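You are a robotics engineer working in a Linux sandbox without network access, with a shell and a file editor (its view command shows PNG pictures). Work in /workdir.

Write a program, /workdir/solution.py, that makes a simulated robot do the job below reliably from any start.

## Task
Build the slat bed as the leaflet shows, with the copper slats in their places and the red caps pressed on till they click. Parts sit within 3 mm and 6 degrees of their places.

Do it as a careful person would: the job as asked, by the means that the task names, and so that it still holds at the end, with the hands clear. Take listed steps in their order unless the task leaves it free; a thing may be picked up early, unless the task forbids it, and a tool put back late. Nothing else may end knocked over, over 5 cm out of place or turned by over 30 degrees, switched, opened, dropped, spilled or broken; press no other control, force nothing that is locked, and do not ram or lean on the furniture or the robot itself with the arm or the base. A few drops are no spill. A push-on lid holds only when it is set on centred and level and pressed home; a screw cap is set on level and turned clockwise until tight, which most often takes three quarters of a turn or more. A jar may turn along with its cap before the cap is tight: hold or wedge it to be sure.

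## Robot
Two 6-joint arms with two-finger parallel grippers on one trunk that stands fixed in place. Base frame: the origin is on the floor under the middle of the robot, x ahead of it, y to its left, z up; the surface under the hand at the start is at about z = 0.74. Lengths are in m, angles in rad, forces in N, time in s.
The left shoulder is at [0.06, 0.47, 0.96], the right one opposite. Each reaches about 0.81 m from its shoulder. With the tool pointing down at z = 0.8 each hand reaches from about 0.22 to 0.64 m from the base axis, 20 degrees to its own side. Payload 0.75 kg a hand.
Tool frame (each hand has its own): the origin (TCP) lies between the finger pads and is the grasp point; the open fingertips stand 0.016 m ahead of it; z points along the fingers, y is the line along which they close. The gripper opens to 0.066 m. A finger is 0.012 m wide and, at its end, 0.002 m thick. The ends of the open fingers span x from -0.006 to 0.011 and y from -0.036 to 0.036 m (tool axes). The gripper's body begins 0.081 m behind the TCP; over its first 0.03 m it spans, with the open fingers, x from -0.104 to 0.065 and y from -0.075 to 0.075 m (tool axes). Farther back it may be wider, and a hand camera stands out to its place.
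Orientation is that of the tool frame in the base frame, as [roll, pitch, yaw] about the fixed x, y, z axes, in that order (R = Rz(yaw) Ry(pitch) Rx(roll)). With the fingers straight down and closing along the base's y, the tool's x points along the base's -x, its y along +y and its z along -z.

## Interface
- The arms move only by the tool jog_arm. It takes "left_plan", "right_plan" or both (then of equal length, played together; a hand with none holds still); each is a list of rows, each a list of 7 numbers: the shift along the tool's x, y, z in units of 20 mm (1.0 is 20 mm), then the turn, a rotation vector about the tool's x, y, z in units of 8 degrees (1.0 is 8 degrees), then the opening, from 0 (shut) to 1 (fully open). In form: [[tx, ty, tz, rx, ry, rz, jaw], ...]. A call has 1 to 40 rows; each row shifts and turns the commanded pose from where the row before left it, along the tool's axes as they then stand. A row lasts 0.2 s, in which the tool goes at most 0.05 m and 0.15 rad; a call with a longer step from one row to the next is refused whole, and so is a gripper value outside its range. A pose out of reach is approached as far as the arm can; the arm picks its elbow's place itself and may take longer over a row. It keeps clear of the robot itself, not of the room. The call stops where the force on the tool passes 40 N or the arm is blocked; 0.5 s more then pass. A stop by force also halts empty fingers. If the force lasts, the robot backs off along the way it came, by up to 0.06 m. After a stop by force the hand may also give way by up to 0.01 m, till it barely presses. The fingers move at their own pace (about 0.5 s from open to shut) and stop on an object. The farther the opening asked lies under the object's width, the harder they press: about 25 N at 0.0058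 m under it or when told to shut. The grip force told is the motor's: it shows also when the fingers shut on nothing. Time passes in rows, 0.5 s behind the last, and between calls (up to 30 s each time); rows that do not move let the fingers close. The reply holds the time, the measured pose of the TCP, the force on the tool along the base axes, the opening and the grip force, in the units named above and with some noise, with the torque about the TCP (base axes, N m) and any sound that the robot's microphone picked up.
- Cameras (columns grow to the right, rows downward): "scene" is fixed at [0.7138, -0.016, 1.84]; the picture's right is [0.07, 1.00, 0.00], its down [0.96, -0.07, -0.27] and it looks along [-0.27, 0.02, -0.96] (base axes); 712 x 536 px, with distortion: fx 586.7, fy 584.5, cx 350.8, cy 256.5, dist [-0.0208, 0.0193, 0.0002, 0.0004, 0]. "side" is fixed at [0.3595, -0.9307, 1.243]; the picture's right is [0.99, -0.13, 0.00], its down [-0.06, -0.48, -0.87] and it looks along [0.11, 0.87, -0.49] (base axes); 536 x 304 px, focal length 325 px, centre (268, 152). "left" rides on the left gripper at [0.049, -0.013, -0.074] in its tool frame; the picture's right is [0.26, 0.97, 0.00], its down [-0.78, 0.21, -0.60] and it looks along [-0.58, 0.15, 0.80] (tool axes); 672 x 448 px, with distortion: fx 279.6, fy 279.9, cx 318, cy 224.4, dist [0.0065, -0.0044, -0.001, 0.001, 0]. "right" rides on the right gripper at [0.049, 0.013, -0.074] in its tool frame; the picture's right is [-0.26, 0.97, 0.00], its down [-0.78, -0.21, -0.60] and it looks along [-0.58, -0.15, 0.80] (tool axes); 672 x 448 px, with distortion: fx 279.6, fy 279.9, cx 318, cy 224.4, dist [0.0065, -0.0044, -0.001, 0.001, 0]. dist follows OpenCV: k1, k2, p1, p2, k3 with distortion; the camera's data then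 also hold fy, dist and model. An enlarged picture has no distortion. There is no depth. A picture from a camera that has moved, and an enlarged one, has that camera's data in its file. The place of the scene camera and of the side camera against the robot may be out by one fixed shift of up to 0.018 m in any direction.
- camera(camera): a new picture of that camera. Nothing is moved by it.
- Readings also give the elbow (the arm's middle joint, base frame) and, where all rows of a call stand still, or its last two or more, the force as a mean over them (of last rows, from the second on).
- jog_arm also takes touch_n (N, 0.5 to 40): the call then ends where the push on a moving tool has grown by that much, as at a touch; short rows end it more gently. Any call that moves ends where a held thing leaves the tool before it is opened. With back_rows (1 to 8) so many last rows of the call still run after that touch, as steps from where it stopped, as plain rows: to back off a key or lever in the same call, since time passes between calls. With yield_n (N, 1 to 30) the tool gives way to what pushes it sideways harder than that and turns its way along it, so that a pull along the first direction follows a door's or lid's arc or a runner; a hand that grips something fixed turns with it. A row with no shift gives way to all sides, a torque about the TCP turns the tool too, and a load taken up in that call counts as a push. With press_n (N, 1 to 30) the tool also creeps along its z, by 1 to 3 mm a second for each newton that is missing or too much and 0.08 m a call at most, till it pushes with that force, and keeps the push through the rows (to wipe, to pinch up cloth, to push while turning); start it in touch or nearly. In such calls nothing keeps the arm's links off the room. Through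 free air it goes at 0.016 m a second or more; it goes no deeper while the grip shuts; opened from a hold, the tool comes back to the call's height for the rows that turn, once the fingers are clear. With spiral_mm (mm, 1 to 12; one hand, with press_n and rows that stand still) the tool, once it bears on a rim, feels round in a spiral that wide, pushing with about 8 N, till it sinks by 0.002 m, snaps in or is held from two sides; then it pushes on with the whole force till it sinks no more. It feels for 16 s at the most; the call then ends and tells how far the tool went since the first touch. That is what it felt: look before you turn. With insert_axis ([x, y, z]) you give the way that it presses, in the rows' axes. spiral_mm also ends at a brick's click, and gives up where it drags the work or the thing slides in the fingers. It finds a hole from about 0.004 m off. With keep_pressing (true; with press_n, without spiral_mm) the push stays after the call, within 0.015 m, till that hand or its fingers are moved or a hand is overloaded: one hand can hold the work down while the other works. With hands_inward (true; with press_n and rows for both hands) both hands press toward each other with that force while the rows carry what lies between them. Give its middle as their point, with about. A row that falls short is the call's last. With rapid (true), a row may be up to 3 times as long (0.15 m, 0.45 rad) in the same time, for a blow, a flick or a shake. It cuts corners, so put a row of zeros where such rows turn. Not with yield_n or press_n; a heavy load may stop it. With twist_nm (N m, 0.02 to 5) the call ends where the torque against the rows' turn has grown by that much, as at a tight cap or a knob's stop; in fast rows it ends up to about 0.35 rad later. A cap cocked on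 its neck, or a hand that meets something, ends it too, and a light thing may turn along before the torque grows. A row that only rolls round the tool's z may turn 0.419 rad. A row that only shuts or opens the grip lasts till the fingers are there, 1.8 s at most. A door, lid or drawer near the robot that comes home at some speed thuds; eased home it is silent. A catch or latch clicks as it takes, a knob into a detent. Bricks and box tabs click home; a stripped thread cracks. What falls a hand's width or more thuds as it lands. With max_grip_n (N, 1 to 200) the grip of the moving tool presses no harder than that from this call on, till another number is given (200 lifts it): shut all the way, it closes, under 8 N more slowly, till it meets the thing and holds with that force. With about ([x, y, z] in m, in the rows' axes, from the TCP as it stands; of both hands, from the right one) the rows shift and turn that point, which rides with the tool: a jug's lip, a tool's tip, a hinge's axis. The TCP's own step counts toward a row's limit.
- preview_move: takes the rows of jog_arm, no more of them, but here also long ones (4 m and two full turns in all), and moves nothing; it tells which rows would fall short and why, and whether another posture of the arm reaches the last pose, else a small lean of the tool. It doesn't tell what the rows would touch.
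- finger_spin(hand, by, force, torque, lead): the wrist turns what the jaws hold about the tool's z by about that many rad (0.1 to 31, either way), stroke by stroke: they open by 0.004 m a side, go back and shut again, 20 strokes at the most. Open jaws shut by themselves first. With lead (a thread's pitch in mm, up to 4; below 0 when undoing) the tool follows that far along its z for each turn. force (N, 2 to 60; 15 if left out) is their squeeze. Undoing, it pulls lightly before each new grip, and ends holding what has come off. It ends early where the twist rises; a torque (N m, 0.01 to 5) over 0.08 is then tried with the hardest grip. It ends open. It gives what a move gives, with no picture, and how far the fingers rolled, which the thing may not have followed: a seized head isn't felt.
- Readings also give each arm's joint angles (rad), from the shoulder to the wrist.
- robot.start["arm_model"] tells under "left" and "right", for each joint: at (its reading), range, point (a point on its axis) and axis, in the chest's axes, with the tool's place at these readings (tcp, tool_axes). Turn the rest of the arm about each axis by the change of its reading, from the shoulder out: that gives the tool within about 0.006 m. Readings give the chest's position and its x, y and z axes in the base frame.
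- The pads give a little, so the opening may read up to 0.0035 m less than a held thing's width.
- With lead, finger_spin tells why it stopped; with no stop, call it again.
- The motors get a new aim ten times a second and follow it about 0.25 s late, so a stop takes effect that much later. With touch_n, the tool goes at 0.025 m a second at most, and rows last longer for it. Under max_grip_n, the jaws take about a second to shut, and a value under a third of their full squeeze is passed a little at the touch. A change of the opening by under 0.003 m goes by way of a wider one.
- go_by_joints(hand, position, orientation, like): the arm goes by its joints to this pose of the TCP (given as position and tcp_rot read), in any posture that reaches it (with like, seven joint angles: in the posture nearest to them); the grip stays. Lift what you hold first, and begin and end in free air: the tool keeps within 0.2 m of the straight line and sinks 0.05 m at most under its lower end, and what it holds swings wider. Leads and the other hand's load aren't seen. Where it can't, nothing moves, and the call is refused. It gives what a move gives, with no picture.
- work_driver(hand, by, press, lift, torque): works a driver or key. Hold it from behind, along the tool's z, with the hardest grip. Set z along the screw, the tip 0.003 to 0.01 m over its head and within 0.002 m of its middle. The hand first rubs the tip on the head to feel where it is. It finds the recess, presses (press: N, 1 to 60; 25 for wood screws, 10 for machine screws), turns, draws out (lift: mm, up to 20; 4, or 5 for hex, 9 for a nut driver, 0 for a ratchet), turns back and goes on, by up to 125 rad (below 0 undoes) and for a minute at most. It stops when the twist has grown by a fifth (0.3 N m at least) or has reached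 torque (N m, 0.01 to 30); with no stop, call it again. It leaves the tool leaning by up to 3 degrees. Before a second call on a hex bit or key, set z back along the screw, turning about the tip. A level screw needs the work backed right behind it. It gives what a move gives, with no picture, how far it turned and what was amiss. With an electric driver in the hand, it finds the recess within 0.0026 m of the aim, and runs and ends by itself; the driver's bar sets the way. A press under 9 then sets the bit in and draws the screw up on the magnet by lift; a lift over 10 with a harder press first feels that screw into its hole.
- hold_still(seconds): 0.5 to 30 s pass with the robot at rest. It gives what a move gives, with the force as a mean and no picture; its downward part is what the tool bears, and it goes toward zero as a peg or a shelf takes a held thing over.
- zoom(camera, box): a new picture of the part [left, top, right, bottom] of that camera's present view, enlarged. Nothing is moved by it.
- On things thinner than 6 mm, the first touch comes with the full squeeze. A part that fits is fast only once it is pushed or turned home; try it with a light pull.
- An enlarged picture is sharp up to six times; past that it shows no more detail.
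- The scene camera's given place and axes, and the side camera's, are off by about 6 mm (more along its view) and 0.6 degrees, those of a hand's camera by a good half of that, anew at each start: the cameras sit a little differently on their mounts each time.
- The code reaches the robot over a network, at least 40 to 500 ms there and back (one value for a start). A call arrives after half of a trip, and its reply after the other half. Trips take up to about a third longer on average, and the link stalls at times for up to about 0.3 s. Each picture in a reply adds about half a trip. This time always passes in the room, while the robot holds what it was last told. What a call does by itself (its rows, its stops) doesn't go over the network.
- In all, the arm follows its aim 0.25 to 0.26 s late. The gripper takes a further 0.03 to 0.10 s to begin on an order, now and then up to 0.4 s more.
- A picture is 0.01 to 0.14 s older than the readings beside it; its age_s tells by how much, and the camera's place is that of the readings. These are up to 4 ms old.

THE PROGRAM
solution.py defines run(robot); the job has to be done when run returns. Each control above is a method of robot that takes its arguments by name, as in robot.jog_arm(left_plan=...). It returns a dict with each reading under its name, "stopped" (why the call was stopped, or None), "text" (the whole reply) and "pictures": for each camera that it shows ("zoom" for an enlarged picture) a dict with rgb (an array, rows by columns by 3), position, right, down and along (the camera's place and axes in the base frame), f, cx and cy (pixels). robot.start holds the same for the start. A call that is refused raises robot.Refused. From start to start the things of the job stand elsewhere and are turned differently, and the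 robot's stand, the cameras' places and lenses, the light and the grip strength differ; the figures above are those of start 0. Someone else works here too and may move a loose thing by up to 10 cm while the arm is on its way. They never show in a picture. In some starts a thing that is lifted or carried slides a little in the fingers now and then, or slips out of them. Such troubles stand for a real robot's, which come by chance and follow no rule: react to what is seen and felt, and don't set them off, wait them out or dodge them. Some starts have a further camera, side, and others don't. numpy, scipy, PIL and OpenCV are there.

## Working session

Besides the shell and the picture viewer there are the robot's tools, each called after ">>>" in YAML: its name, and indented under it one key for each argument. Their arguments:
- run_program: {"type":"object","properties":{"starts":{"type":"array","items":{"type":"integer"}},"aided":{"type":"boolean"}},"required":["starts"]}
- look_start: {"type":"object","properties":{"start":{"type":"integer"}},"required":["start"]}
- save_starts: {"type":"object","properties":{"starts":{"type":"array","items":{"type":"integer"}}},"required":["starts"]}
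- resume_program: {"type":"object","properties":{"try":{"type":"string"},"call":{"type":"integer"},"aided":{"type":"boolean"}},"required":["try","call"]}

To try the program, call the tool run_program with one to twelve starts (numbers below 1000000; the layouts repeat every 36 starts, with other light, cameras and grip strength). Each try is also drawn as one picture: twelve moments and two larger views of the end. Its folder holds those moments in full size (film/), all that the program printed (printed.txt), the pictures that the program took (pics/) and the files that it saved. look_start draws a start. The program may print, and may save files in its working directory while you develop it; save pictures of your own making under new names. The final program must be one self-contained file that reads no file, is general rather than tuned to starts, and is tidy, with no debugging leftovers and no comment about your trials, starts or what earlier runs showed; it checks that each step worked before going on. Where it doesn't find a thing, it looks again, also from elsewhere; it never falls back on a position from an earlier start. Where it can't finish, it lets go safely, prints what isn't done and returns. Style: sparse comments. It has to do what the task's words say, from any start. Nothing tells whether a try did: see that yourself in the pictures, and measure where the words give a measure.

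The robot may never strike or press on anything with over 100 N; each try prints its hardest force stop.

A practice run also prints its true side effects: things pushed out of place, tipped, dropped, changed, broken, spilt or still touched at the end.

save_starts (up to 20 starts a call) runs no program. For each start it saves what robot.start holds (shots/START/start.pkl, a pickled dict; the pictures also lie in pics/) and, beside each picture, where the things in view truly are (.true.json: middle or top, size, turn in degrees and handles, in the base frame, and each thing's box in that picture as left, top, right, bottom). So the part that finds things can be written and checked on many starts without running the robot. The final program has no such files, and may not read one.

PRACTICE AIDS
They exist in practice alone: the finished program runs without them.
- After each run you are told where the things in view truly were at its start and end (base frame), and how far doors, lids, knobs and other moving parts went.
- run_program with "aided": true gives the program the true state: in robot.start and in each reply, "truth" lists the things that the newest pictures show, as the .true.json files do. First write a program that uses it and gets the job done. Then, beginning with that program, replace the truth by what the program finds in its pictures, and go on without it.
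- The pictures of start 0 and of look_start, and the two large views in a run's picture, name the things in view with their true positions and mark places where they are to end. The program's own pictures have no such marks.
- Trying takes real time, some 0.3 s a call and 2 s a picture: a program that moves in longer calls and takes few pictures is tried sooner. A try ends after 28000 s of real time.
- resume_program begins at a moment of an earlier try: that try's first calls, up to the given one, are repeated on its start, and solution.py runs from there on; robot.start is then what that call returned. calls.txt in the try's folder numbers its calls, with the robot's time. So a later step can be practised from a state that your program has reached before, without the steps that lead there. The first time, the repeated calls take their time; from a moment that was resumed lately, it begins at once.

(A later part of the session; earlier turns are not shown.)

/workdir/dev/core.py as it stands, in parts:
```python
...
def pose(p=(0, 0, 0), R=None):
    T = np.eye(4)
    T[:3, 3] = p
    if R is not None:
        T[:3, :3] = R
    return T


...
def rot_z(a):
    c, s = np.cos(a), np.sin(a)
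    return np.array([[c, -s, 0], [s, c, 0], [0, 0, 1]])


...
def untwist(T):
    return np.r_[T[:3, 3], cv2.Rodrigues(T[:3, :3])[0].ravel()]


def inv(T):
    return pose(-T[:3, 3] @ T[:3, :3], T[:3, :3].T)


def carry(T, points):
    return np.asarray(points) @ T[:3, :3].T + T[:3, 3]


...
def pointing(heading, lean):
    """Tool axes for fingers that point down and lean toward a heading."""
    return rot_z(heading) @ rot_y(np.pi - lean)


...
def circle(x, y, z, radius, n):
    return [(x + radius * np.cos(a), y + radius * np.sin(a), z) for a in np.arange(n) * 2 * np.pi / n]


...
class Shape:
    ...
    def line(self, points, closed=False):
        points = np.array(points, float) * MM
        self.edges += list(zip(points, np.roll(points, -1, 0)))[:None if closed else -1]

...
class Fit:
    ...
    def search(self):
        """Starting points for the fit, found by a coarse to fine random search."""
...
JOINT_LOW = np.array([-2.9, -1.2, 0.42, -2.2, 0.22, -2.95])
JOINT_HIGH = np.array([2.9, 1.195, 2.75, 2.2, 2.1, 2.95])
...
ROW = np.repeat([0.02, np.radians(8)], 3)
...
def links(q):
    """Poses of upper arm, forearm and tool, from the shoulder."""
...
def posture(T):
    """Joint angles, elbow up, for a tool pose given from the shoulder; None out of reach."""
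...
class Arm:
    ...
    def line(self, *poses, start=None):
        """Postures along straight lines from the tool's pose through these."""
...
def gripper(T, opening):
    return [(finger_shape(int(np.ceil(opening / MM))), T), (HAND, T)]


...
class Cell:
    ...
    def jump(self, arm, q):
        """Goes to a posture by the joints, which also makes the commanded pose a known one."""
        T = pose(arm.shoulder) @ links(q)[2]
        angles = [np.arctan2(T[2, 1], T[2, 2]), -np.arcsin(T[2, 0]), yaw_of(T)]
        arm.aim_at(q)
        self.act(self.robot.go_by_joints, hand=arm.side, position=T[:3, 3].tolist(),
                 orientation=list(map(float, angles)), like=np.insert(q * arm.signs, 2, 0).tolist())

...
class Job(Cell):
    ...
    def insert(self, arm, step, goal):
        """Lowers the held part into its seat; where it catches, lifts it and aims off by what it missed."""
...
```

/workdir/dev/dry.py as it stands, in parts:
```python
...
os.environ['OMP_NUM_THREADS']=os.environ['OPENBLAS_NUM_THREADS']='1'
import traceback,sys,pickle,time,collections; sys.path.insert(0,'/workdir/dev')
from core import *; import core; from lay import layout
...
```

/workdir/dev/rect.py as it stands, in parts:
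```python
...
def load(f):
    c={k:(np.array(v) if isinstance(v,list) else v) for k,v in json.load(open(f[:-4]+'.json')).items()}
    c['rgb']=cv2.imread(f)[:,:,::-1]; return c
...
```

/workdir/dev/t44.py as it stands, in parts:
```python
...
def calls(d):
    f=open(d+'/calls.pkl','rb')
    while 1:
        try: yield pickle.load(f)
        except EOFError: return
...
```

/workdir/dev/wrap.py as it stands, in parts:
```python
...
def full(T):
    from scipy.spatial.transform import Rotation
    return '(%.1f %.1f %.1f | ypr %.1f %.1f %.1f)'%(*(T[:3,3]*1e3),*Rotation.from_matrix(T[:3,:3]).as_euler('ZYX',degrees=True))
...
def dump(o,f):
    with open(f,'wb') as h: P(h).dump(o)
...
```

```bash
cd /workdir; cat > /tmp/oor.py <<'E'
import pickle,sys,glob,re,numpy as np
np.set_printoptions(suppress=True,linewidth=200,precision=3)
keys={}
for d in sorted(glob.glob('runs/*/calls.pkl')):
    f=open(d,'rb')
    while True:
        try: rec=pickle.load(f)
        except Exception: break
        n,name,k,r=rec[:4]
        for l in r['text'].split('\n'):
            kk=re.sub(r'[-\d.]+','#',l.split(':')[0])[:80]; keys[kk]=keys.get(kk,0)+1
            if 'out of reach' in l or 'short' in l:
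                s=l.split()[0]
                print(d[5:-10],n,name,s,l.split(':',1)[1][:150],r.get(s+'_position'),r.get(s+'_joint angles'),r.get(s+'_elbow'))
print(keys)
E
python /tmp/oor.py | cut -c1-420; python - <<'E'
import pickle,glob
s=pickle.load(open(sorted(glob.glob('/workdir/shots/*/start.pkl'))[0],'rb'))
print(s.keys()); print(s['arm_model']['right']); print(s['text'][:1500])
E
```

```text
025_start67 85 jog_arm right  row 39 (row 39: the arm would meet the robot's body; short by 0.006 m and 0.0 rad) [0.2976, -0.0166, 0.811] [1.349, 0.674, 0.0, 1.632, -1.014, 0.894, 0.494] [0.1113, -0.2427, 1.1564]
025_start67 86 jog_arm right  row 1 (row 1: the arm would meet the robot's body; short by 0.006 m and 0.0 rad) [0.2977, -0.0165, 0.8109] [1.349, 0.674, 0.0, 1.632, -1.016, 0.892, 0.496] [0.1113, -0.2427, 1.1564]
028_start121 470 jog_arm right  row 11 (row 11: the arm would meet the robot's body; short by 0.007 m and 0.0 rad) [0.2657, -0.2833, 0.7752] [0.962, 0.307, 0.0, 2.339, -0.522, 0.667, -0.749] [0.1428, -0.3495, 1.2276]
028_start125 447 jog_arm right  row 36 (row 36: the arm would meet the robot's body; short by 0.005 m and 0.0 rad) [0.2319, 0.1789, 0.8269] [1.487, 1.035, 0.0, 0.876, -0.878, 0.862, 1.407] [0.0837, -0.1837, 1.0644]
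028_start125 448 jog_arm right  row 2 (row 2: the arm would meet the robot's body; short by 0.006 m and 0.0 rad) [0.2319, 0.1789, 0.8268] [1.487, 1.035, 0.0, 0.876, -0.88, 0.862, 1.408] [0.0837, -0.1837, 1.0644]
{'time': 11045, 'left_position': 11045, 'left_tcp_rot': 11045, 'left_force': 11045, 'left_ft_torque': 11045, 'left_opening': 11045, 'left_grasp_force': 11045, 'left_joint angles': 11045, 'left_elbow': 11045, 'right_position': 11045, 'right_tcp_rot': 11045, 'right_force': 11045, 'right_ft_torque': 11045, 'right_opening': 11045, 'right_grasp_force': 11045, 'right_joint angles': 11045, 'right_elbow': 11045, 'chest posit
dict_keys(['stopped', 'text', 'time', 'left_position', 'left_tcp_rot', 'left_force', 'left_ft_torque', 'left_opening', 'left_grasp_force', 'left_joint angles', 'left_elbow', 'right_position', 'right_tcp_rot', 'right_force', 'right_ft_torque', 'right_opening', 'right_grasp_force', 'right_joint angles', 'right_elbow', 'chest position', 'chest axes', 'pictures', 'arm_model'])
{'at': [0.97826, 0.62099, 0.0, 0.97267, 0.0007, 1.56347, 0.97389], 'range': [[-3.05433, 3.05433], [-1.81514, 1.22173], [0.0, 0.0], [0.03491, 3.10669], [-3.05433, 3.05433], [-1.8326, 2.19911], [-3.05433, 3.05433]], 'point': [[0.06, -0.47, -0.0481], [0.06, -0.47, 0.0], [0.06, -0.47, 0.0], [0.1845, -0.285, 0.2093], [0.2962, -0.1192, 0.2048], [0.352, -0.0362, 0.2025], [0.351, -0.0375, 0.0977]], 'axis': [[0.0, 0.0, 1.0], [-0.8296, 0.5584, 0.0], [0.0, 0.0, 0.0], [-0.8296, 0.5584, 0.0], [0.5583, 0.8293, -0.0229], [-0.8295, 0.5584, 0.0008], [-0.0093, -0.0124, -0.9999]], 'slides': [False, False, False, False, False, False, False], 'tcp': [0.3502, -0.0387, 0.0028], 'tool_axes': [[-1.0, -0.0035, 0.0085], [-0.0036, 0.9999, -0.0124], [-0.0085, -0.0124, -0.9999]]}
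time: 0.0
left_position: [0.3571, 0.2174, 1.0525]
left_tcp_rot: [3.13, -0.01, 3.14]
left_force: [-0.4, -0.1, 0.4]
left_ft_torque: [-0.01, 0.02, 0.06]
left_opening: 0.0661
left_grasp_force: 0.0
left_joint angles: [0.705, 0.113, 0.0, 1.456, -0.002, 1.59, 0.703]
left_elbow: [0.133, 0.4109, 1.2507]
right_position: [0.3502, -0.0386, 0.9628]
right_tcp_rot: [-3.129, -0.009, -3.138]
right_force: [0.0, 0.3, -0.1]
right_ft_torque: [-0.03, -0.03, 0.01]
right_opening: 0.066
right_grasp_force: 0.0
right_joint angles: [0.979, 0.621, 0.0, 0.972, 0.0, 1.564, 0.974]
right_elbow: [0.1838, -0.2842, 1.1682]
chest position: [0.0, 0.0, 0.96]
chest axes: [[1.0, 0.0, 0.0], [0.0, 1.0, 0.0], [0.0, 0.0, 1.0]]
```

View /workdir/start0/pics/000_side.png

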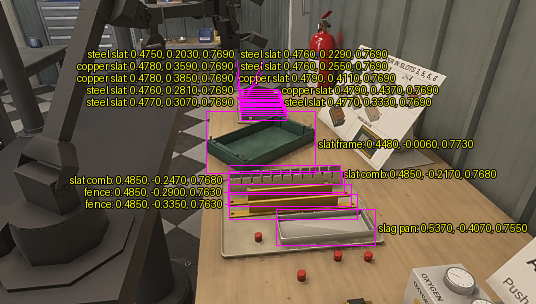

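```bash
cd /workdir; cat src/a_geometry.py
```

```text
"""Builds the slat bed of the leaflet with both arms.

Things are located by fitting their edges to the camera pictures. One Kalman filter holds their
places together with the errors of the cameras and arms, so each picture also calibrates the robot.
"""
import contextlib
import functools
import itertools
import re
from collections import namedtuple

import cv2
import numpy as np
from scipy.spatial import ConvexHull
from scipy.spatial.transform import Rotation

cv2.setNumThreads(1)

MM = 1e-3
TABLE = 0.74
CRUISE = TABLE + 0.108          # nothing that travels hangs lower than this
COPPER_SLOTS = (3, 5, 6, 8)
PITCH = 26
FULL_OPENING = 0.066


class Trouble(Exception):
    """A step did not work out."""


# ---------------------------------------------------------------- poses

def pose(p=(0, 0, 0), R=None):
    T = np.eye(4)
    T[:3, 3] = p
    if R is not None:
        T[:3, :3] = R
    return T


def rot_x(a):
    c, s = np.cos(a), np.sin(a)
    return np.array([[1, 0, 0], [0, c, -s], [0, s, c]])


def rot_y(a):
    c, s = np.cos(a), np.sin(a)
    return np.array([[c, 0, s], [0, 1, 0], [-s, 0, c]])


def rot_z(a):
    c, s = np.cos(a), np.sin(a)
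    return np.array([[c, -s, 0], [s, c, 0], [0, 0, 1]])


def flat(x, y, z, yaw=0.0):
    return pose((x, y, z), rot_z(yaw))


def yaw_of(T):
    return np.arctan2(T[1, 0], T[0, 0])


def twist(v):
    return pose(v[:3], cv2.Rodrigues(np.array(v[3:], float))[0])


def untwist(T):
    return np.r_[T[:3, 3], cv2.Rodrigues(T[:3, :3])[0].ravel()]


def inv(T):
    return pose(-T[:3, 3] @ T[:3, :3], T[:3, :3].T)


def carry(T, points):
    return np.asarray(points) @ T[:3, :3].T + T[:3, 3]


def raised(T, height):
    return pose((0, 0, height)) @ T


def backed(T, distance):
    return T @ pose((0, 0, -distance))


def between(A, B, share):
    return A @ twist(share * untwist(inv(A) @ B))


def pointing(heading, lean):
    """Tool axes for fingers that point down and lean toward a heading."""
    return rot_z(heading) @ rot_y(np.pi - lean)


def nearness(T):
    return lambda other: np.linalg.norm(other[:3, 3] - T[:3, 3])


def spread(mm, degrees):
    return np.r_[np.broadcast_to(mm, 3) * MM, np.radians(np.broadcast_to(degrees, 3))]


# ---------------------------------------------------------------- shapes (in mm)

def corners(xs, ys, zs):
    return np.array(list(itertools.product(xs, ys, zs)), float)


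def rectangle(x0, x1, y0, y1, z):
    return [(x0, y0, z), (x1, y0, z), (x1, y1, z), (x0, y1, z)]


def rounded(half_x, half_y, radius, z):
    return [(sx * (half_x - radius) + radius * np.cos(a), sy * (half_y - radius) + radius * np.sin(a), z)
            for k, (sx, sy) in enumerate([(1, 1), (-1, 1), (-1, -1), (1, -1)])
            for a in (k + np.arange(4) / 3) * np.pi / 2]


def circle(x, y, z, radius, n):
    return [(x + radius * np.cos(a), y + radius * np.sin(a), z) for a in np.arange(n) * 2 * np.pi / n]


def along_edges(edges, step):
    """Points along line segments, with their directions, segment numbers and spacings."""
    first, run = edges[:, 0], edges[:, 1] - edges[:, 0]
    length = np.linalg.norm(run, axis=1)
    count = np.maximum(1, (length / step).astype(int))
    k = np.repeat(np.arange(len(edges)), count)
    share = (np.arange(len(k)) - np.repeat(np.cumsum(count) - count, count) + 0.5) / count[k]
    return first[k] + run[k] * share[:, None], (run / length[:, None])[k], k, (length / count)[k]


class Shape:
    """Edges to be seen, and convex solids that hide things or collide."""

    def __init__(self):
        self.edges, self.hulls, self.posts = [], [], []
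        self.usual = 0.66       # share of the edges that a right fit mostly finds

    def line(self, points, closed=False):
        points = np.array(points, float) * MM
        self.edges += list(zip(points, np.roll(points, -1, 0)))[:None if closed else -1]

    def solid(self, points):
        self.hulls.append(np.array(points, float) * MM)

    def prism(self, near, far):
        self.line(near, True)
        self.line(far, True)
        for pair in zip(near, far):
            self.line(pair)

    def plate(self, profile, thickness):
        self.prism(*([(x, y, z) for x, z in profile] for y in (-thickness / 2, thickness / 2)))

    def block(self, near, far):
        self.prism(near, far)
        self.solid(near + far)

    def post(self, x, y, radius, z0, z1):
        self.posts.append(np.array([x, y, radius, z0, z1]) * MM)
        self.solid(circle(x, y, z0, radius, 8) + circle(x, y, z1, radius, 8))

    def done(self):
        self.edges = np.array(self.edges)
        planes = [np.unique(ConvexHull(h).equations.round(7), axis=0) for h in self.hulls]
        most = max(map(len, planes))
        self.planes = np.array([np.resize(p, (most, 4)) for p in planes])
        vertices = np.vstack(self.hulls)
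        self.low, self.high = vertices.min(0), vertices.max(0)
        self.box = corners(*zip(self.low, self.high))
        self.vertices = vertices
        self.skin = np.vstack([vertices, along_edges(self.edges, 5 * MM)[0]])
        return self


FLOOR, BLOCK_TOP, PIN_TOP, COMB_Y, PIN_X, PIN_Y = 6.9, 49.4, 66, 54, 143, 76
COMB_BASE, COMB_TOP, NOTCH_FLOOR, FENCE_BASE, CAP_TOP = 9.1, 38.3, 20.5, 4.5, 16.8
CAP_REST = 56.5                 # where a cap comes to rest on its pin before it is pressed
NOTCHES = (np.arange(10) - 4.5) * PITCH
TRAY_SIZE, TRAY_FLOOR, HOLDER_FLOOR, TRAY_COMBS = (170, 137.5), 5, 9, (107.5, 77.5)
RACK_SIZE = (100, 138.5)


def frame_shape():
    s = Shape()
    length, width, wall, inner, block = 152, 90, 43.2, 86.4, (136.2, 148)
    s.line(rectangle(-length, length, -width, width, 2.9), True)
    s.line(rectangle(-block[0], block[0], -inner, inner, FLOOR), True)
    s.solid(corners((-length, length), (-width, width), (0, FLOOR)))
    near, far, top, bevel = COMB_Y - 2.5, COMB_Y + 2.5, BLOCK_TOP, 2
    middle = [(-near, FLOOR), (-near, top - bevel), (bevel - near, top), (near - bevel, top),
              (near, top - bevel), (near, FLOOR)]
    outer = [(far, FLOOR), (far, top - bevel), (far + bevel, top), (86, top), (86, FLOOR)]
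    for e in (1, -1):
        s.line([(-length, e * width, 2.9), (-length, e * width, wall), (length, e * width, wall),
                (length, e * width, 2.9)])
        s.line([(-block[0], e * inner, wall), (block[0], e * inner, wall)])
        s.line([(e * length, -inner, 45.4), (e * length, inner, 45.4)])
        s.solid(corners((-length, length), (e * width, e * inner), (0, wall)))
        s.solid(corners((e * length, e * block[1]), (-inner, inner), (0, 45.4)))
        for profile in (middle, outer, [(-y, z) for y, z in outer]):
            s.line([(e * block[0], y, z) for y, z in profile])
            s.line([(e * block[1], y, z) for y, z in profile[1:-1]])
            for y, z in profile[1:-1]:
                s.line([(e * x, y, z) for x in block])
            s.solid([(e * x, y, z) for y, z in profile for x in block])
        for y in (PIN_Y, -PIN_Y):
            s.post(e * PIN_X, y, 3.5, top, PIN_TOP - 1.1)
            s.line(circle(e * PIN_X, y, PIN_TOP - 1.1, 3.5, 12), True)
            s.line(circle(e * PIN_X, y, PIN_TOP, 2.4, 8), True)
    return s.done()


def pan_shape():
    s = Shape()
    s.usual = 0.5
    s.line(rounded(100, 37, 6, 19), True)
    s.line(rounded(97.5, 34.5, 4, 19), True)
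    s.line(rounded(100, 37, 6, 0.5), True)
    s.solid(corners((-97, 97), (-34, 34), (0, 2)))
    for e in (1, -1):
        s.solid(corners((-94, 94), (e * 34.7, e * 36.8), (0, 19)))
        s.solid(corners((e * 97.7, e * 99.8), (-31, 31), (0, 19)))
    return s.done()


def comb_shape():
    s = Shape()
    length, top, bevel = 147, COMB_TOP, 2
    profile = [(length, top), (length, bevel), (length - bevel, 0), (bevel - length, 0),
               (-length, bevel), (-length, top)]
    for x in NOTCHES:
        profile += [(x - 4, top), (x - 2, top - bevel), (x - 2, NOTCH_FLOOR), (x + 2, NOTCH_FLOOR),
                    (x + 2, top - bevel), (x + 4, top)]
    s.plate(profile, 4)
    s.solid(corners((bevel - length, length - bevel), (-2, 2), (0, NOTCH_FLOOR)))
    for a, b in zip(np.r_[-length, NOTCHES + 2], np.r_[NOTCHES - 2, length]):
        tooth = [(a, bevel), (b, bevel), (a, top - bevel), (b, top - bevel), (a + bevel, top), (b - bevel, top)]
        s.solid([(x, y, z) for x, z in tooth for y in (-2, 2)])
    return s.done()


def slat_shape():
    s = Shape()
    half = [(83, 0), (85, 2), (85, 19.2), (64, 19.2), (64, 37.6), (62, 39.6)]
    s.plate(half + [(-x, z) for x, z in half[::-1]], 2.6)
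    for piece in (half[:3], [(64, 0)] + half[4:]):
        s.solid([(e * x, y, z) for x, z in piece for e in (1, -1) for y in (-1.3, 1.3)])
    return s.done()


def fence_shape():
    s = Shape()
    s.block(rectangle(-152, 152, -10, 10, 0), rectangle(-152, 152, -10, 10, FENCE_BASE))
    s.block(rectangle(-104.6, 104.6, -2.8, 2.8, FENCE_BASE), rectangle(-104.6, 104.6, -2.8, 2.8, 35.3))
    for x in (PIN_X, -PIN_X):
        s.line(circle(x, 0, FENCE_BASE, 4.3, 12), True)
    return s.done()


def cap_shape():
    s = Shape()
    s.usual = 0.6
    s.post(0, 0, 8, 0, CAP_TOP - 0.8)
    for z, radius in ((CAP_TOP - 0.8, 8), (11, 8), (0, 8), (0, 3.7)):
        s.line(circle(0, 0, z, radius, 16), True)
    return s.done()


def tray_shape(size, holders):
    s = Shape()
    x, y = size
    s.line(rounded(x, y, 12, 9), True)
    s.line(rounded(x - 4, y - 4, 8, 9), True)
    s.solid(corners((4 - x, x - 4), (4 - y, y - 4), (0, TRAY_FLOOR)))
    for e in (1, -1):
        s.solid(corners((12 - x, x - 12), (e * (y - 4), e * y), (0, 9)))
        s.solid(corners((e * (x - 4), e * x), (12 - y, y - 12), (0, 9)))
        s.solid(corners((e * (holders[0] - 5), e * (holders[0] + 5)), holders[1:], (TRAY_FLOOR, 20)))
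    return s.done()


@functools.lru_cache(None)
def finger_shape(opening_mm):
    s = Shape()
    g = opening_mm / 2
    levels = [(16.5, -3, 10, 0, 2.5), (0, -9, 13, 0, 9), (-22, -18, 18, 1.5, 20), (-46, -29, 31, 4, 29),
              (-75, -24, 24, 6, 29)]
    for e in (1, -1):
        faces = [rectangle(x0, x1, e * (g + y0), e * (g + y1), z) for z, x0, x1, y0, y1 in levels]
        for near, far in zip(faces, faces[1:]):
            s.block(near, far)
    return s.done()


def hand_shape():
    s = Shape()
    s.block(rectangle(-24, 24, -78, 78, -73), rectangle(-36, 33, -78, 78, -102))
    s.block(rectangle(-42, 42, -40, 40, -102), rectangle(-42, 42, -42, 42, -235))
    s.block(rectangle(-110, -40, -27, 27, -92), rectangle(-120, -40, -27, 27, -122))
    s.block(rectangle(-120, -40, -27, 27, -122), rectangle(-82, -40, -27, 27, -141))
    s.block(rectangle(42, 62, -27, 27, -70), rectangle(24, 68, -27, 27, -94))
    return s.done()


def link_shape():
    s = Shape()
    s.block(rectangle(-45, 45, -50, 50, -45), rectangle(-40, 40, -42, 42, 300))
    return s.done()


def backdrop_shape():
    """Space kept free for what stands behind the work."""
    s = Shape()
    s.block(rectangle(0, 300, 0, 1000, 0), rectangle(130, 300, 0, 1000, 330))
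    return s.done()


def sweep_shape():
    """The frame with room for the fingers that slide it."""
    s = Shape()
    s.block(rectangle(-160, 160, -98, 98, 0), rectangle(-160, 160, -98, 98, 60))
    return s.done()


FRAME, HAND, LINK, BACKDROP, SWEEP = frame_shape(), hand_shape(), link_shape(), backdrop_shape(), sweep_shape()
TRAY, RACK = tray_shape(TRAY_SIZE, (100, 65, 120)), tray_shape(RACK_SIZE, (50, -128, 128))

# Where a part may be gripped: places along and across it, height of the fingertips, width between them and
# how much wider they open. roll turns all that about the part's length; push: how far they feel for the ground.
Spot = namedtuple("Spot", "offsets walls tip width wide cost roll push", defaults=(0, 0, 0))
# turns: symmetry; slack: opening added to let it go; weight in N
Kind = namedtuple("Kind", "name shape turns slack weight spots")
MAKESHIFT = 4                   # spots that cost this much serve only to pick up a fallen part


def fallen_spots(thickness, height, tip):
    """A pinch at the very top, for a part that stands close to another, and grips for one that lies flat."""
    return (Spot((-26, 0, 26), (0,), height - 8.5, thickness, 6, MAKESHIFT),
            *(Spot((-26, 0, 26), (e * height / 2,), tip, height, 14, MAKESHIFT, e * np.pi / 2, 5.5) for e in (1, -1)))


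PAN = Kind("pan", pan_shape(), 2, 10, 1.3, (Spot((-40, -20, 0, 20, 40), (35.8, -35.8), 4.5, 2.7, 18),))
COMB = Kind("comb", comb_shape(), 2, 7, 3.2, (
    Spot((-52, -26, 0, 26, 52), (0,), 16, 4, 16), *fallen_spots(4, COMB_TOP, 0.5)))
SLAT = Kind("slat", slat_shape(), 2, 7, 1.2, (
    Spot((-40, -27, -14, 0, 14, 27, 40), (0,), 18, 2.6, 13), *fallen_spots(2.6, 39.6, 1.2)))
FENCE = Kind("fence", fence_shape(), 2, 6, 1.7, (
    Spot((-50, -25, 0, 25, 50), (0,), 15, 5.6, 18), *fallen_spots(5.6, 35.3, 1.5)))
CAP = Kind("cap", cap_shape(), 12, 10, 0, (
    *(Spot((0,), (0,), tip, 16, 20, cost) for tip, cost in ((3, 0), (7, 1), (10.6, 3))),
    Spot((-3.5,), (0,), 4, 16, 20, 3.5)))
LONG_WALL = Kind("wall", FRAME, 2, 10, 0, (Spot((-110, -75, -40, 0, 40, 75, 110), (88.2, -88.2), 20, 3.6, 18),))
END_WALL = Kind("end", FRAME, 2, 10, 0, (Spot((-32, 0, 32), (144, -144), 27, 16, 18),))
SLAT_END = Kind("slat", SLAT.shape, 2, 7, 0, tuple(Spot((-77, -81), (0,), tip, 2.6, 6, tip / 6) for tip in (3, 6, 9)))


def distance_to(shape, T, points, limit):
    local = (points - T[:3, 3]) @ T[:3, :3]
    local = local[((local > shape.low - limit) & (local < shape.high + limit)).all(1)]
    if not len(local):
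        return limit
    planes = shape.planes.reshape(-1, 4)
    depth = (local @ planes[:, :3].T + planes[:, 3]).reshape(len(local), *shape.planes.shape[:2])
    return min(limit, depth.max(2).min())


def gap(these, those, limit=0.02):
    """Least distance, up to the limit, between two lists of (shape, pose)."""
    for (a, A), (b, B) in itertools.product(these, those):
        box = carry(inv(A) @ B, b.box)
        if (box.min(0) < a.high + limit).all() and (box.max(0) > a.low - limit).all():
            limit = min(distance_to(a, A, carry(B, b.skin), limit), distance_to(b, B, carry(A, a.skin), limit))
            if limit <= 0:
                break
    return limit


def lowest(bodies):
    return min((shape.vertices @ T[2, :3]).min() + T[2, 3] for shape, T in bodies)


def hidden(eye, points, bodies):
    """Which points the bodies hide from the eye."""
    out = np.zeros(len(points), bool)
    for shape, T in bodies:
        origin, rays = (eye - T[:3, 3]) @ T[:3, :3], (points - eye) @ T[:3, :3] + 1e-12
        a, b = (shape.low - origin) / rays, (shape.high - origin) / rays
        enter, leave = np.minimum(a, b).max(1), np.maximum(a, b).min(1)
        near = np.flatnonzero(~out & (np.maximum(enter, 0) < np.minimum(leave, 1)))
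        if len(near):
            height = shape.planes[..., :3] @ origin + shape.planes[..., 3] + 0.35 * MM
            outside = height.max(1) > 0.004
            planes = shape.planes[outside]
            slope = (rays[near] @ planes[..., :3].reshape(-1, 3).T).reshape(len(near), *planes.shape[:2])
            t = -height[outside] / (slope + 1e-15)
            out[near] = (np.where(slope < 0, t, 0).max(2) < np.where(slope >= 0, t, 1).min(2)).any(1)
    return out
```

```bash
cd /workdir; cp solution.py dev/solution_wrapper.py; cat > dev/x_body.py <<'E'
import sys,pickle; sys.path.insert(0,'/workdir/dev')
from core import *
def run(robot):
    job=Job(robot); rng=np.random.default_rng(int(abs(robot.start['left_position'][0])*1e4)); out=[]
    for arm in job.arms: job.jump(arm,arm.rest)
    for arm in job.arms:
        job.jump(arm,np.array([-0.3*arm.outward,0.3,1.4,0,1.4,0]))
        n=0
        while n<170:
            R=pointing(rng.uniform(-np.pi,np.pi),rng.uniform(0,0.95))@rot_z(rng.choice([0,np.pi,rng.uniform(-3,3)]))
            y,z=arm.outward*rng.uniform(-0.25,0.65),rng.choice([0.76,0.8,rng.uniform(0.76,1.0)])
            Ts=[pose(np.array([x,y,z])-arm.shoulder,R) for x in np.linspace(0.42,0.12,39)]
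            qs=[posture(T) for T in Ts]
            ok=[q is not None and (q>JOINT_LOW).all() and (q<JOINT_HIGH).all() for q in qs]
            if sum(ok)<12: continue
            i=ok.index(True); j=(ok+[False]).index(False,i)
            if j-i<12: continue
            Ts,qs=Ts[i:j],qs[i:j]
            k=min(40-len(Ts),8)
            q0=arm.aim; pre=[links(q0+(qs[0]-q0)*s/(k+1))[2] for s in range(1,k+1)]
            allT=[arm.command]+pre+Ts
            rows=[(untwist(inv(A)@B)/ROW).round(3).tolist()+[1] for A,B in zip(allT,allT[1:])]
            try: r=robot.preview_move(**{arm.side+'_plan':rows})['text']
            except robot.Refused as e: r='REF '+str(e)
            out.append((arm.side,k,qs,r)); n+=1
            if n<3: print(k,len(Ts),r[:600])
        job.jump(arm,arm.rest)
    pickle.dump(out,open('body.pkl','wb'))
E
cat > solution.py <<'E'
import sys; sys.path.insert(0,'/workdir/dev')
from x_body import run
E
```

```text
(no output)
```

>>> run_program:
  starts: [0,1]

```text
start 0: the program ran to its end; ended at 35 s after 346 calls; force stops 0; side effects: none; picture: runs/029_start0/film.png
truly, at the start (base frame, m): slat frame middle [0.448, -0.006, 0.773], turned -144.0 degrees; slag pan middle [0.537, -0.407, 0.755], turned 0.0 degrees; slat comb middle [0.485, -0.217, 0.768], turned 0.0 degrees; slat comb middle [0.485, -0.247, 0.768], turned 0.0 degrees; steel slat middle [0.477, 0.333, 0.769], turned -1.0 degrees; steel slat middle [0.477, 0.307, 0.769], turned -1.0 degrees; copper slat middle [0.479, 0.437, 0.769], turned -1.0 degrees; steel slat middle [0.476, 0.281, 0.769], turned -1.0 degrees; copper slat middle [0.479, 0.411, 0.769], turned -1.0 degrees; copper slat middle [0.478, 0.385, 0.769], turned -1.0 degrees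; steel slat middle [0.476, 0.255, 0.769], turned -1.0 degrees; copper slat middle [0.478, 0.359, 0.769], turned -1.0 degrees; steel slat middle [0.476, 0.229, 0.769], turned -1.0 degrees; steel slat middle [0.475, 0.203, 0.769], turned -1.0 degrees; fence middle [0.485, -0.29, 0.763], turned 0.0 degrees; fence middle [0.485, -0.335, 0.763], turned 0.0 degrees
truly, at the end (base frame, m): slat frame middle [0.448, -0.006, 0.773], turned -144.0 degrees; slag pan middle [0.537, -0.407, 0.755], turned 0.0 degrees; slat comb middle [0.485, -0.217, 0.768], turned 0.0 degrees; slat comb middle [0.485, -0.247, 0.768], turned 0.0 degrees; steel slat middle [0.477, 0.333, 0.769], turned -1.0 degrees; steel slat middle [0.477, 0.307, 0.769], turned -1.0 degrees; copper slat middle [0.479, 0.437, 0.769], turned -1.0 degrees; steel slat middle [0.476, 0.281, 0.769], turned -1.0 degrees; copper slat middle [0.479, 0.411, 0.769], turned -1.0 degrees; copper slat middle [0.478, 0.385, 0.769], turned -1.0 degrees; steel slat middle [0.476, 0.255, 0.769], turned -1.0 degrees; copper slat middle [0.478, 0.359, 0.769], turned -1.0 degrees; steel slat middle [0.476, 0.229, 0.769], turned -1.0 degrees; steel slat middle [0.475, 0.203, 0.769], turned -1.0 degrees; fence middle [0.485, -0.29, 0.763], turned 0.0 degrees; fence middle [0.485, -0.335, 0.763], turned 0.0 degrees
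1 39 left hand would fall short: row 26, 27, 28, 29, 30, 31, 32, 33, 34, 35, 36, 37, 38, 39, 40 (row 26: the arm would meet the robot's body; short by 0.01 m and 0.0 rad; no clear posture reaches the last pose from here)
8 18 left hand would fall short: row 21, 22, 23, 24, 25, 26 (row 21: the arm would meet the robot's body; short by 0.009 m and 0.0 rad; no clear posture reaches the last pose from here)
1 39 right hand would fall short: row 17, 18, 19, 20, 21, 22, 23, 24, 25, 26, 27, 28, 29, 30, 31, 32, 33, 34, 35, 36, 37, 38, 39, 40 (row 17: the arm would meet the robot's body; short by 0.011 m and 0.0 rad; no clear posture reaches the last pose from here)
4 36 right hand would fall short: row 30, 31, 32, 33, 34, 35, 36, 37, 38, 39, 40 (row 30: the arm would meet the robot's body; short by 0.007 m and 0.0 rad; no clear posture reaches the last pose from here)

start 1: the program ran to its end; ended at 61 s after 346 calls; force stops 0; side effects: none; picture: runs/029_start1/film.png
truly, at the start (base frame, m): slat frame middle [0.596, -0.053, 0.773], turned -87.0 degrees; slag pan middle [0.637, -0.457, 0.755], turned 0.0 degrees; slat comb middle [0.585, -0.267, 0.768], turned 0.0 degrees; slat comb middle [0.585, -0.297, 0.768], turned 0.0 degrees; steel slat middle [0.551, 0.284, 0.769], turned 3.0 degrees; steel slat middle [0.553, 0.259, 0.769], turned 3.0 degrees; copper slat middle [0.545, 0.388, 0.769], turned 3.0 degrees; steel slat middle [0.554, 0.233, 0.769], turned 3.0 degrees; copper slat middle [0.547, 0.362, 0.769], turned 3.0 degrees; copper slat middle [0.548, 0.336, 0.769], turned 3.0 degrees; steel slat middle [0.556, 0.207, 0.769], turned 3.0 degrees; copper slat middle [0.55, 0.31, 0.769], turned 3.0 degrees; steel slat middle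 [0.557, 0.181, 0.769], turned 3.0 degrees; steel slat middle [0.558, 0.155, 0.769], turned 3.0 degrees; fence middle [0.585, -0.34, 0.763], turned 0.0 degrees; fence middle [0.585, -0.385, 0.763], turned 0.0 degrees
truly, at the end (base frame, m): slat frame middle [0.596, -0.053, 0.773], turned -87.0 degrees; slag pan middle [0.637, -0.457, 0.755], turned 0.0 degrees; slat comb middle [0.585, -0.267, 0.768], turned 0.0 degrees; slat comb middle [0.585, -0.297, 0.768], turned 0.0 degrees; steel slat middle [0.551, 0.284, 0.769], turned 3.0 degrees; steel slat middle [0.553, 0.259, 0.769], turned 3.0 degrees; copper slat middle [0.545, 0.388, 0.769], turned 3.0 degrees; steel slat middle [0.554, 0.233, 0.769], turned 3.0 degrees; copper slat middle [0.547, 0.362, 0.769], turned 3.0 degrees; copper slat middle [0.548, 0.336, 0.769], turned 3.0 degrees; steel slat middle [0.556, 0.207, 0.769], turned 3.0 degrees; copper slat middle [0.55, 0.31, 0.769], turned 3.0 degrees; steel slat middle [0.557, 0.181, 0.769], turned 3.0 degrees; steel slat middle [0.558, 0.155, 0.769], turned 3.0 degrees; fence middle [0.585, -0.34, 0.763], turned 0.0 degrees; fence middle [0.585, -0.385, 0.763], turned 0.0 degrees
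8 30 left hand would fall short: row 31, 32, 33, 34, 35, 36, 37, 38 (row 31: the arm would meet the robot's body; short by 0.009 m and 0.0 rad; no clear posture reaches the last pose from here)
1 39 every row is in reach
1 39 right hand would fall short: row 18, 19, 20, 21, 22, 23, 24, 25, 26, 27, 28, 29, 30, 31, 32, 33, 34, 35, 36, 37, 38, 39, 40 (row 18: the arm would meet the robot's body; short by 0.004 m and 0.0 rad; no clear posture reaches the last pose from here)
1 39 right hand would fall short: row 30, 31, 32, 33, 34, 35, 36, 37, 38, 39, 40 (row 30: the arm would meet the robot's body; short by 0.007 m and 0.0 rad; no clear posture reaches the last pose from here)
```

```bash
cd /workdir; cp dev/solution_wrapper.py solution.py; cat > /tmp/body.py <<'E'
import sys,pickle,re; sys.path.insert(0,'dev')
from core import *
np.set_printoptions(suppress=True,linewidth=200,precision=3)
D=[]
for s in (0,1):
    for side,k,qs,r in pickle.load(open(f'runs/029_start{s}/body.pkl','rb')):
        sh=np.array([0.06,0.47 if side=='left' else -0.47,0.96])
        m=re.search(r'\(row (\d+): ([^;]*);(?: short by ([\d.]+))?',r)
        if m is None:
            if 'every row' not in r: print(r[:100])
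            D.append((side,sh,qs,None,None)); continue
        i=int(m[1])-1-k
        if "body" not in m[2]: print(m[2],i); continue
        D.append((side,sh,qs,i,float(m[3] or 0)))
print(len(D),sum(d[3] is None for d in D),sum(d[3] is not None and d[3]<=0 for d in D))
pickle.dump(D,open('/tmp/D.pkl','wb'))
import matplotlib; matplotlib.use('Agg'); import matplotlib.pyplot as plt
fig,ax=plt.subplots(2,2,figsize=(16,10))
for side,sh,qs,i,short in D:
    if i is None or i<=0: continue
    u,f,t=(pose(sh)@T for T in links(qs[i-1]))
    body=gripper(t,0.066)
    pts=np.vstack([carry(T,s.skin) for s,T in body]); p=pts[pts[:,0].argmin()]
    w=t[:3,3]-0.2*t[:3,2]
    ax[0,0].scatter(p[1],p[0],c=[p[2]],vmin=.75,vmax=1.2,s=12); ax[0,1].scatter(p[2],p[0],c=[abs(p[1])],vmin=0,vmax=.6,s=12)
    ax[1,0].scatter(w[1],w[0],c=[w[2]],vmin=.75,vmax=1.2,s=12); ax[1,1].scatter(w[2],w[0],c=[abs(w[1])],vmin=0,vmax=.6,s=12)
for a in ax.flat: a.grid()
plt.tight_layout(); plt.savefig('v/body.png',dpi=70)
E
python /tmp/body.py
```

```text
680 185 14Traceback (most recent call last):
  File "/tmp/body.py", line 17, in <module>
    import matplotlib; matplotlib.use('Agg'); import matplotlib.pyplot as plt
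    ^^^^^^^^^^^^^^^^^
ModuleNotFoundError: No module named 'matplotlib'
```

```bash
cd /workdir; cat > /tmp/body2.py <<'E'
import sys,pickle,re; sys.path.insert(0,'dev')
from core import *
D=pickle.load(open('/tmp/D.pkl','rb'))
im=np.full((900,1400,3),255,'u1')
def sc(k,u,v,c,ur,vr):
    ox,oy=(k%2)*700,(k//2)*450
    x=ox+(u-ur[0])/(ur[1]-ur[0])*700; y=oy+450-(v-vr[0])/(vr[1]-vr[0])*450
    col=cv2.applyColorMap(np.uint8([[np.clip(c,0,1)*255]]),cv2.COLORMAP_JET)[0,0].tolist()
    cv2.circle(im,(int(x),int(y)),3,col,-1)
def grid(k,ur,vr):
    ox,oy=(k%2)*700,(k//2)*450
    for u in np.arange(np.ceil(ur[0]*10),ur[1]*10)/10:
        x=int(ox+(u-ur[0])/(ur[1]-ur[0])*700); cv2.line(im,(x,oy),(x,oy+450),(210,)*3); cv2.putText(im,'%.1f'%u,(x,oy+445),0,.4,(0,0,0))
    for v in np.arange(np.ceil(vr[0]*20),vr[1]*20)/20:
        y=int(oy+450-(v-vr[0])/(vr[1]-vr[0])*450); cv2.line(im,(ox,y),(ox+700,y),(210,)*3); cv2.putText(im,'%.2f'%v,(ox,y),0,.4,(0,0,0))
Y,X,Z=(-.75,.75),(-0.05,.3),(.7,1.3)
for k in range(4): grid(k,Z if k%2 else Y,X)
for side,sh,qs,i,short in D:
    if i is None or i<=0: continue
    u,f,t=(pose(sh)@T for T in links(qs[i-1]))
    body=gripper(t,0.066)
    pts=np.vstack([carry(T,s.skin) for s,T in body]); p=pts[pts[:,0].argmin()]
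    w=t[:3,3]-0.2*t[:3,2]
    sc(0,p[1],p[0],(p[2]-.75)/.45,Y,X); sc(1,p[2],p[0],abs(p[1])/.6,Z,X)
    sc(2,w[1],w[0],(w[2]-.75)/.45,Y,X); sc(3,w[2],w[0],abs(w[1])/.6,Z,X)
cv2.imwrite('v/body.png',im)
E
python /tmp/body2.py
```

```text
(no output)
```

View /workdir/v/body.png

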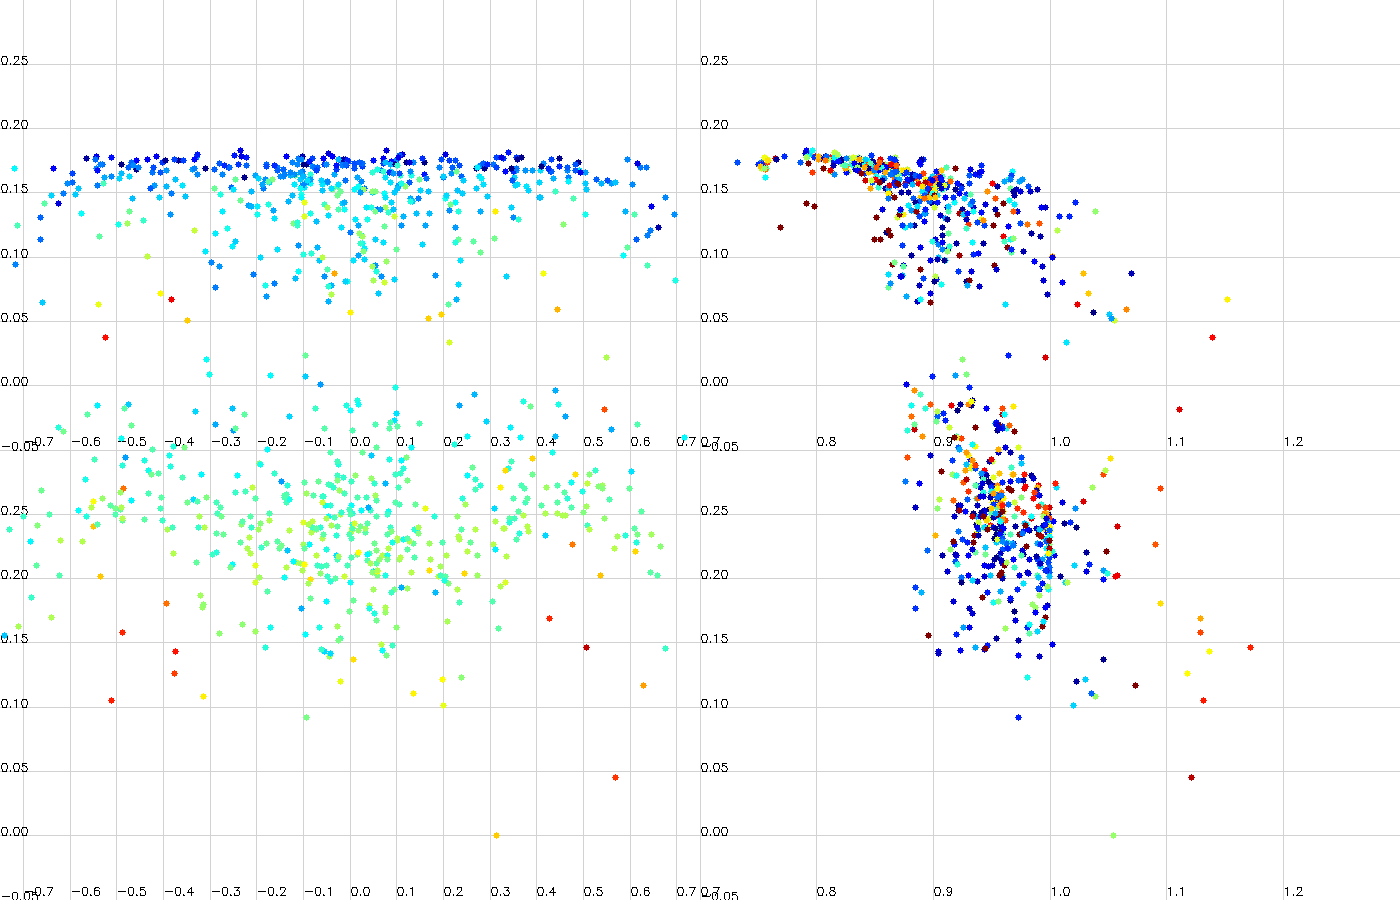

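```bash
cd /workdir; cat > /tmp/body3.py <<'E'
import sys,pickle,re; sys.path.insert(0,'dev')
from core import *
np.set_printoptions(suppress=True,linewidth=200,precision=3)
D=pickle.load(open('/tmp/D.pkl','rb'))
def pts(sh,q):
    u,f,t=(pose(sh)@T for T in links(q))
    return np.vstack([carry(T,s.skin[::2]) for s,T in gripper(t,0.066)])
B=[(sh,qs[i-1]+ (qs[i]-qs[i-1])*np.clip(1-short/0.0079,0,1),side) for side,sh,qs,i,short in D if i is not None and i>0]
P=np.array([pts(sh,q) for sh,q,_ in B])
def dist(P,x,y,z,r,top):
    a=np.stack([P[...,0]-x,abs(P[...,1])-y,P[...,2]-z],-1); beam=np.linalg.norm(np.maximum(a,0),axis=-1).min(-1)
    rr=np.hypot(P[...,0]-0.06,abs(P[...,1])-0.47)-r; cyl=np.hypot(np.maximum(rr,0),np.maximum(P[...,2]-top,0)).min(-1)
    return beam,cyl
from scipy.optimize import minimize
def cost(p):
    d=np.minimum(*dist(P[:,::3],*p[:5]))-p[5]; return np.mean(np.log1p((d/0.004)**2))
r=minimize(cost,[.14,.57,.82,.06,1.0,.035],method='Nelder-Mead',options=dict(maxfev=500)); print(r.x,r.fun)
b,c=dist(P,*r.x[:5]); d=np.minimum(b,c)
print(np.percentile(d,[0,1,5,25,50,75,95,99,100]))
for i in np.argsort(-d)[:16]:
    sh,q,side=B[i]; t=pose(sh)@links(q)[2]; print(side,q,t[:3,3],b[i].round(3),c[i].round(3))
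E
python /tmp/body3.py
```

```text
[0.181 0.588 0.827 0.104 0.931 0.   ] 0.2417180033644202
[0.    0.    0.    0.    0.    0.    0.005 0.01  0.049]
left [ 1.713 -0.865  2.703 -0.768  1.737  2.082] [0.191 0.52  0.993] 0.147 0.049
left [ 0.425 -0.95   2.558 -0.355  1.75  -1.04 ] [0.132 0.427 0.989] 0.145 0.042
right [ 0.97  -0.785  2.684 -0.754  1.76  -0.461] [ 0.189 -0.519  0.994] 0.139 0.04
right [ 0.858 -0.748  2.603 -0.387  1.565 -0.922] [ 0.167 -0.461  0.959] 0.115 0.012
right [-0.745 -1.085  2.728  0.547  1.513 -1.614] [ 0.175 -0.435  0.96 ] 0.114 0.011
left [ 1.177  0.278  2.578 -1.266  0.785  1.849] [0.27  0.625 0.797] 0.01 0.06
left [-1.002 -0.015  2.372 -0.255  0.908 -0.917] [0.159 0.241 0.854] 0.01 0.07
right [1.192 0.373 1.859 0.296 0.509 2.573] [ 0.212 -0.011  0.853] 0.009 0.217
left [-1.008  0.305  2.025  0.051  1.365  0.07 ] [0.207 0.256 0.852] 0.009 0.136
left [-1.348  0.067  2.352  0.557  0.36  -1.27 ] [0.175 0.13  0.851] 0.009 0.141
left [-1.202  0.665  1.379 -0.352  1.591  2.458] [0.144 0.063 0.858] 0.009 0.269
right [ 0.8    0.252  2.415 -0.355  1.231  1.814] [ 0.207 -0.413  0.829] 0.009 0.015
right [-1.179  0.146  2.44   0.499  1.182  0.7  ] [ 0.204 -0.587  0.843] 0.008 0.027
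left [ 0.721 -0.17   2.551  0.148  0.87   0.954] [0.191 0.615 0.851] 0.008 0.018
right [-0.833  0.197  2.642  1.426  0.443 -0.341] [ 0.29  -0.597  0.78 ] 0.008 0.046
right [-0.554 -0.023  2.662 -0.142  0.414  0.676] [ 0.238 -0.593  0.8  ] 0.008 0.032
```

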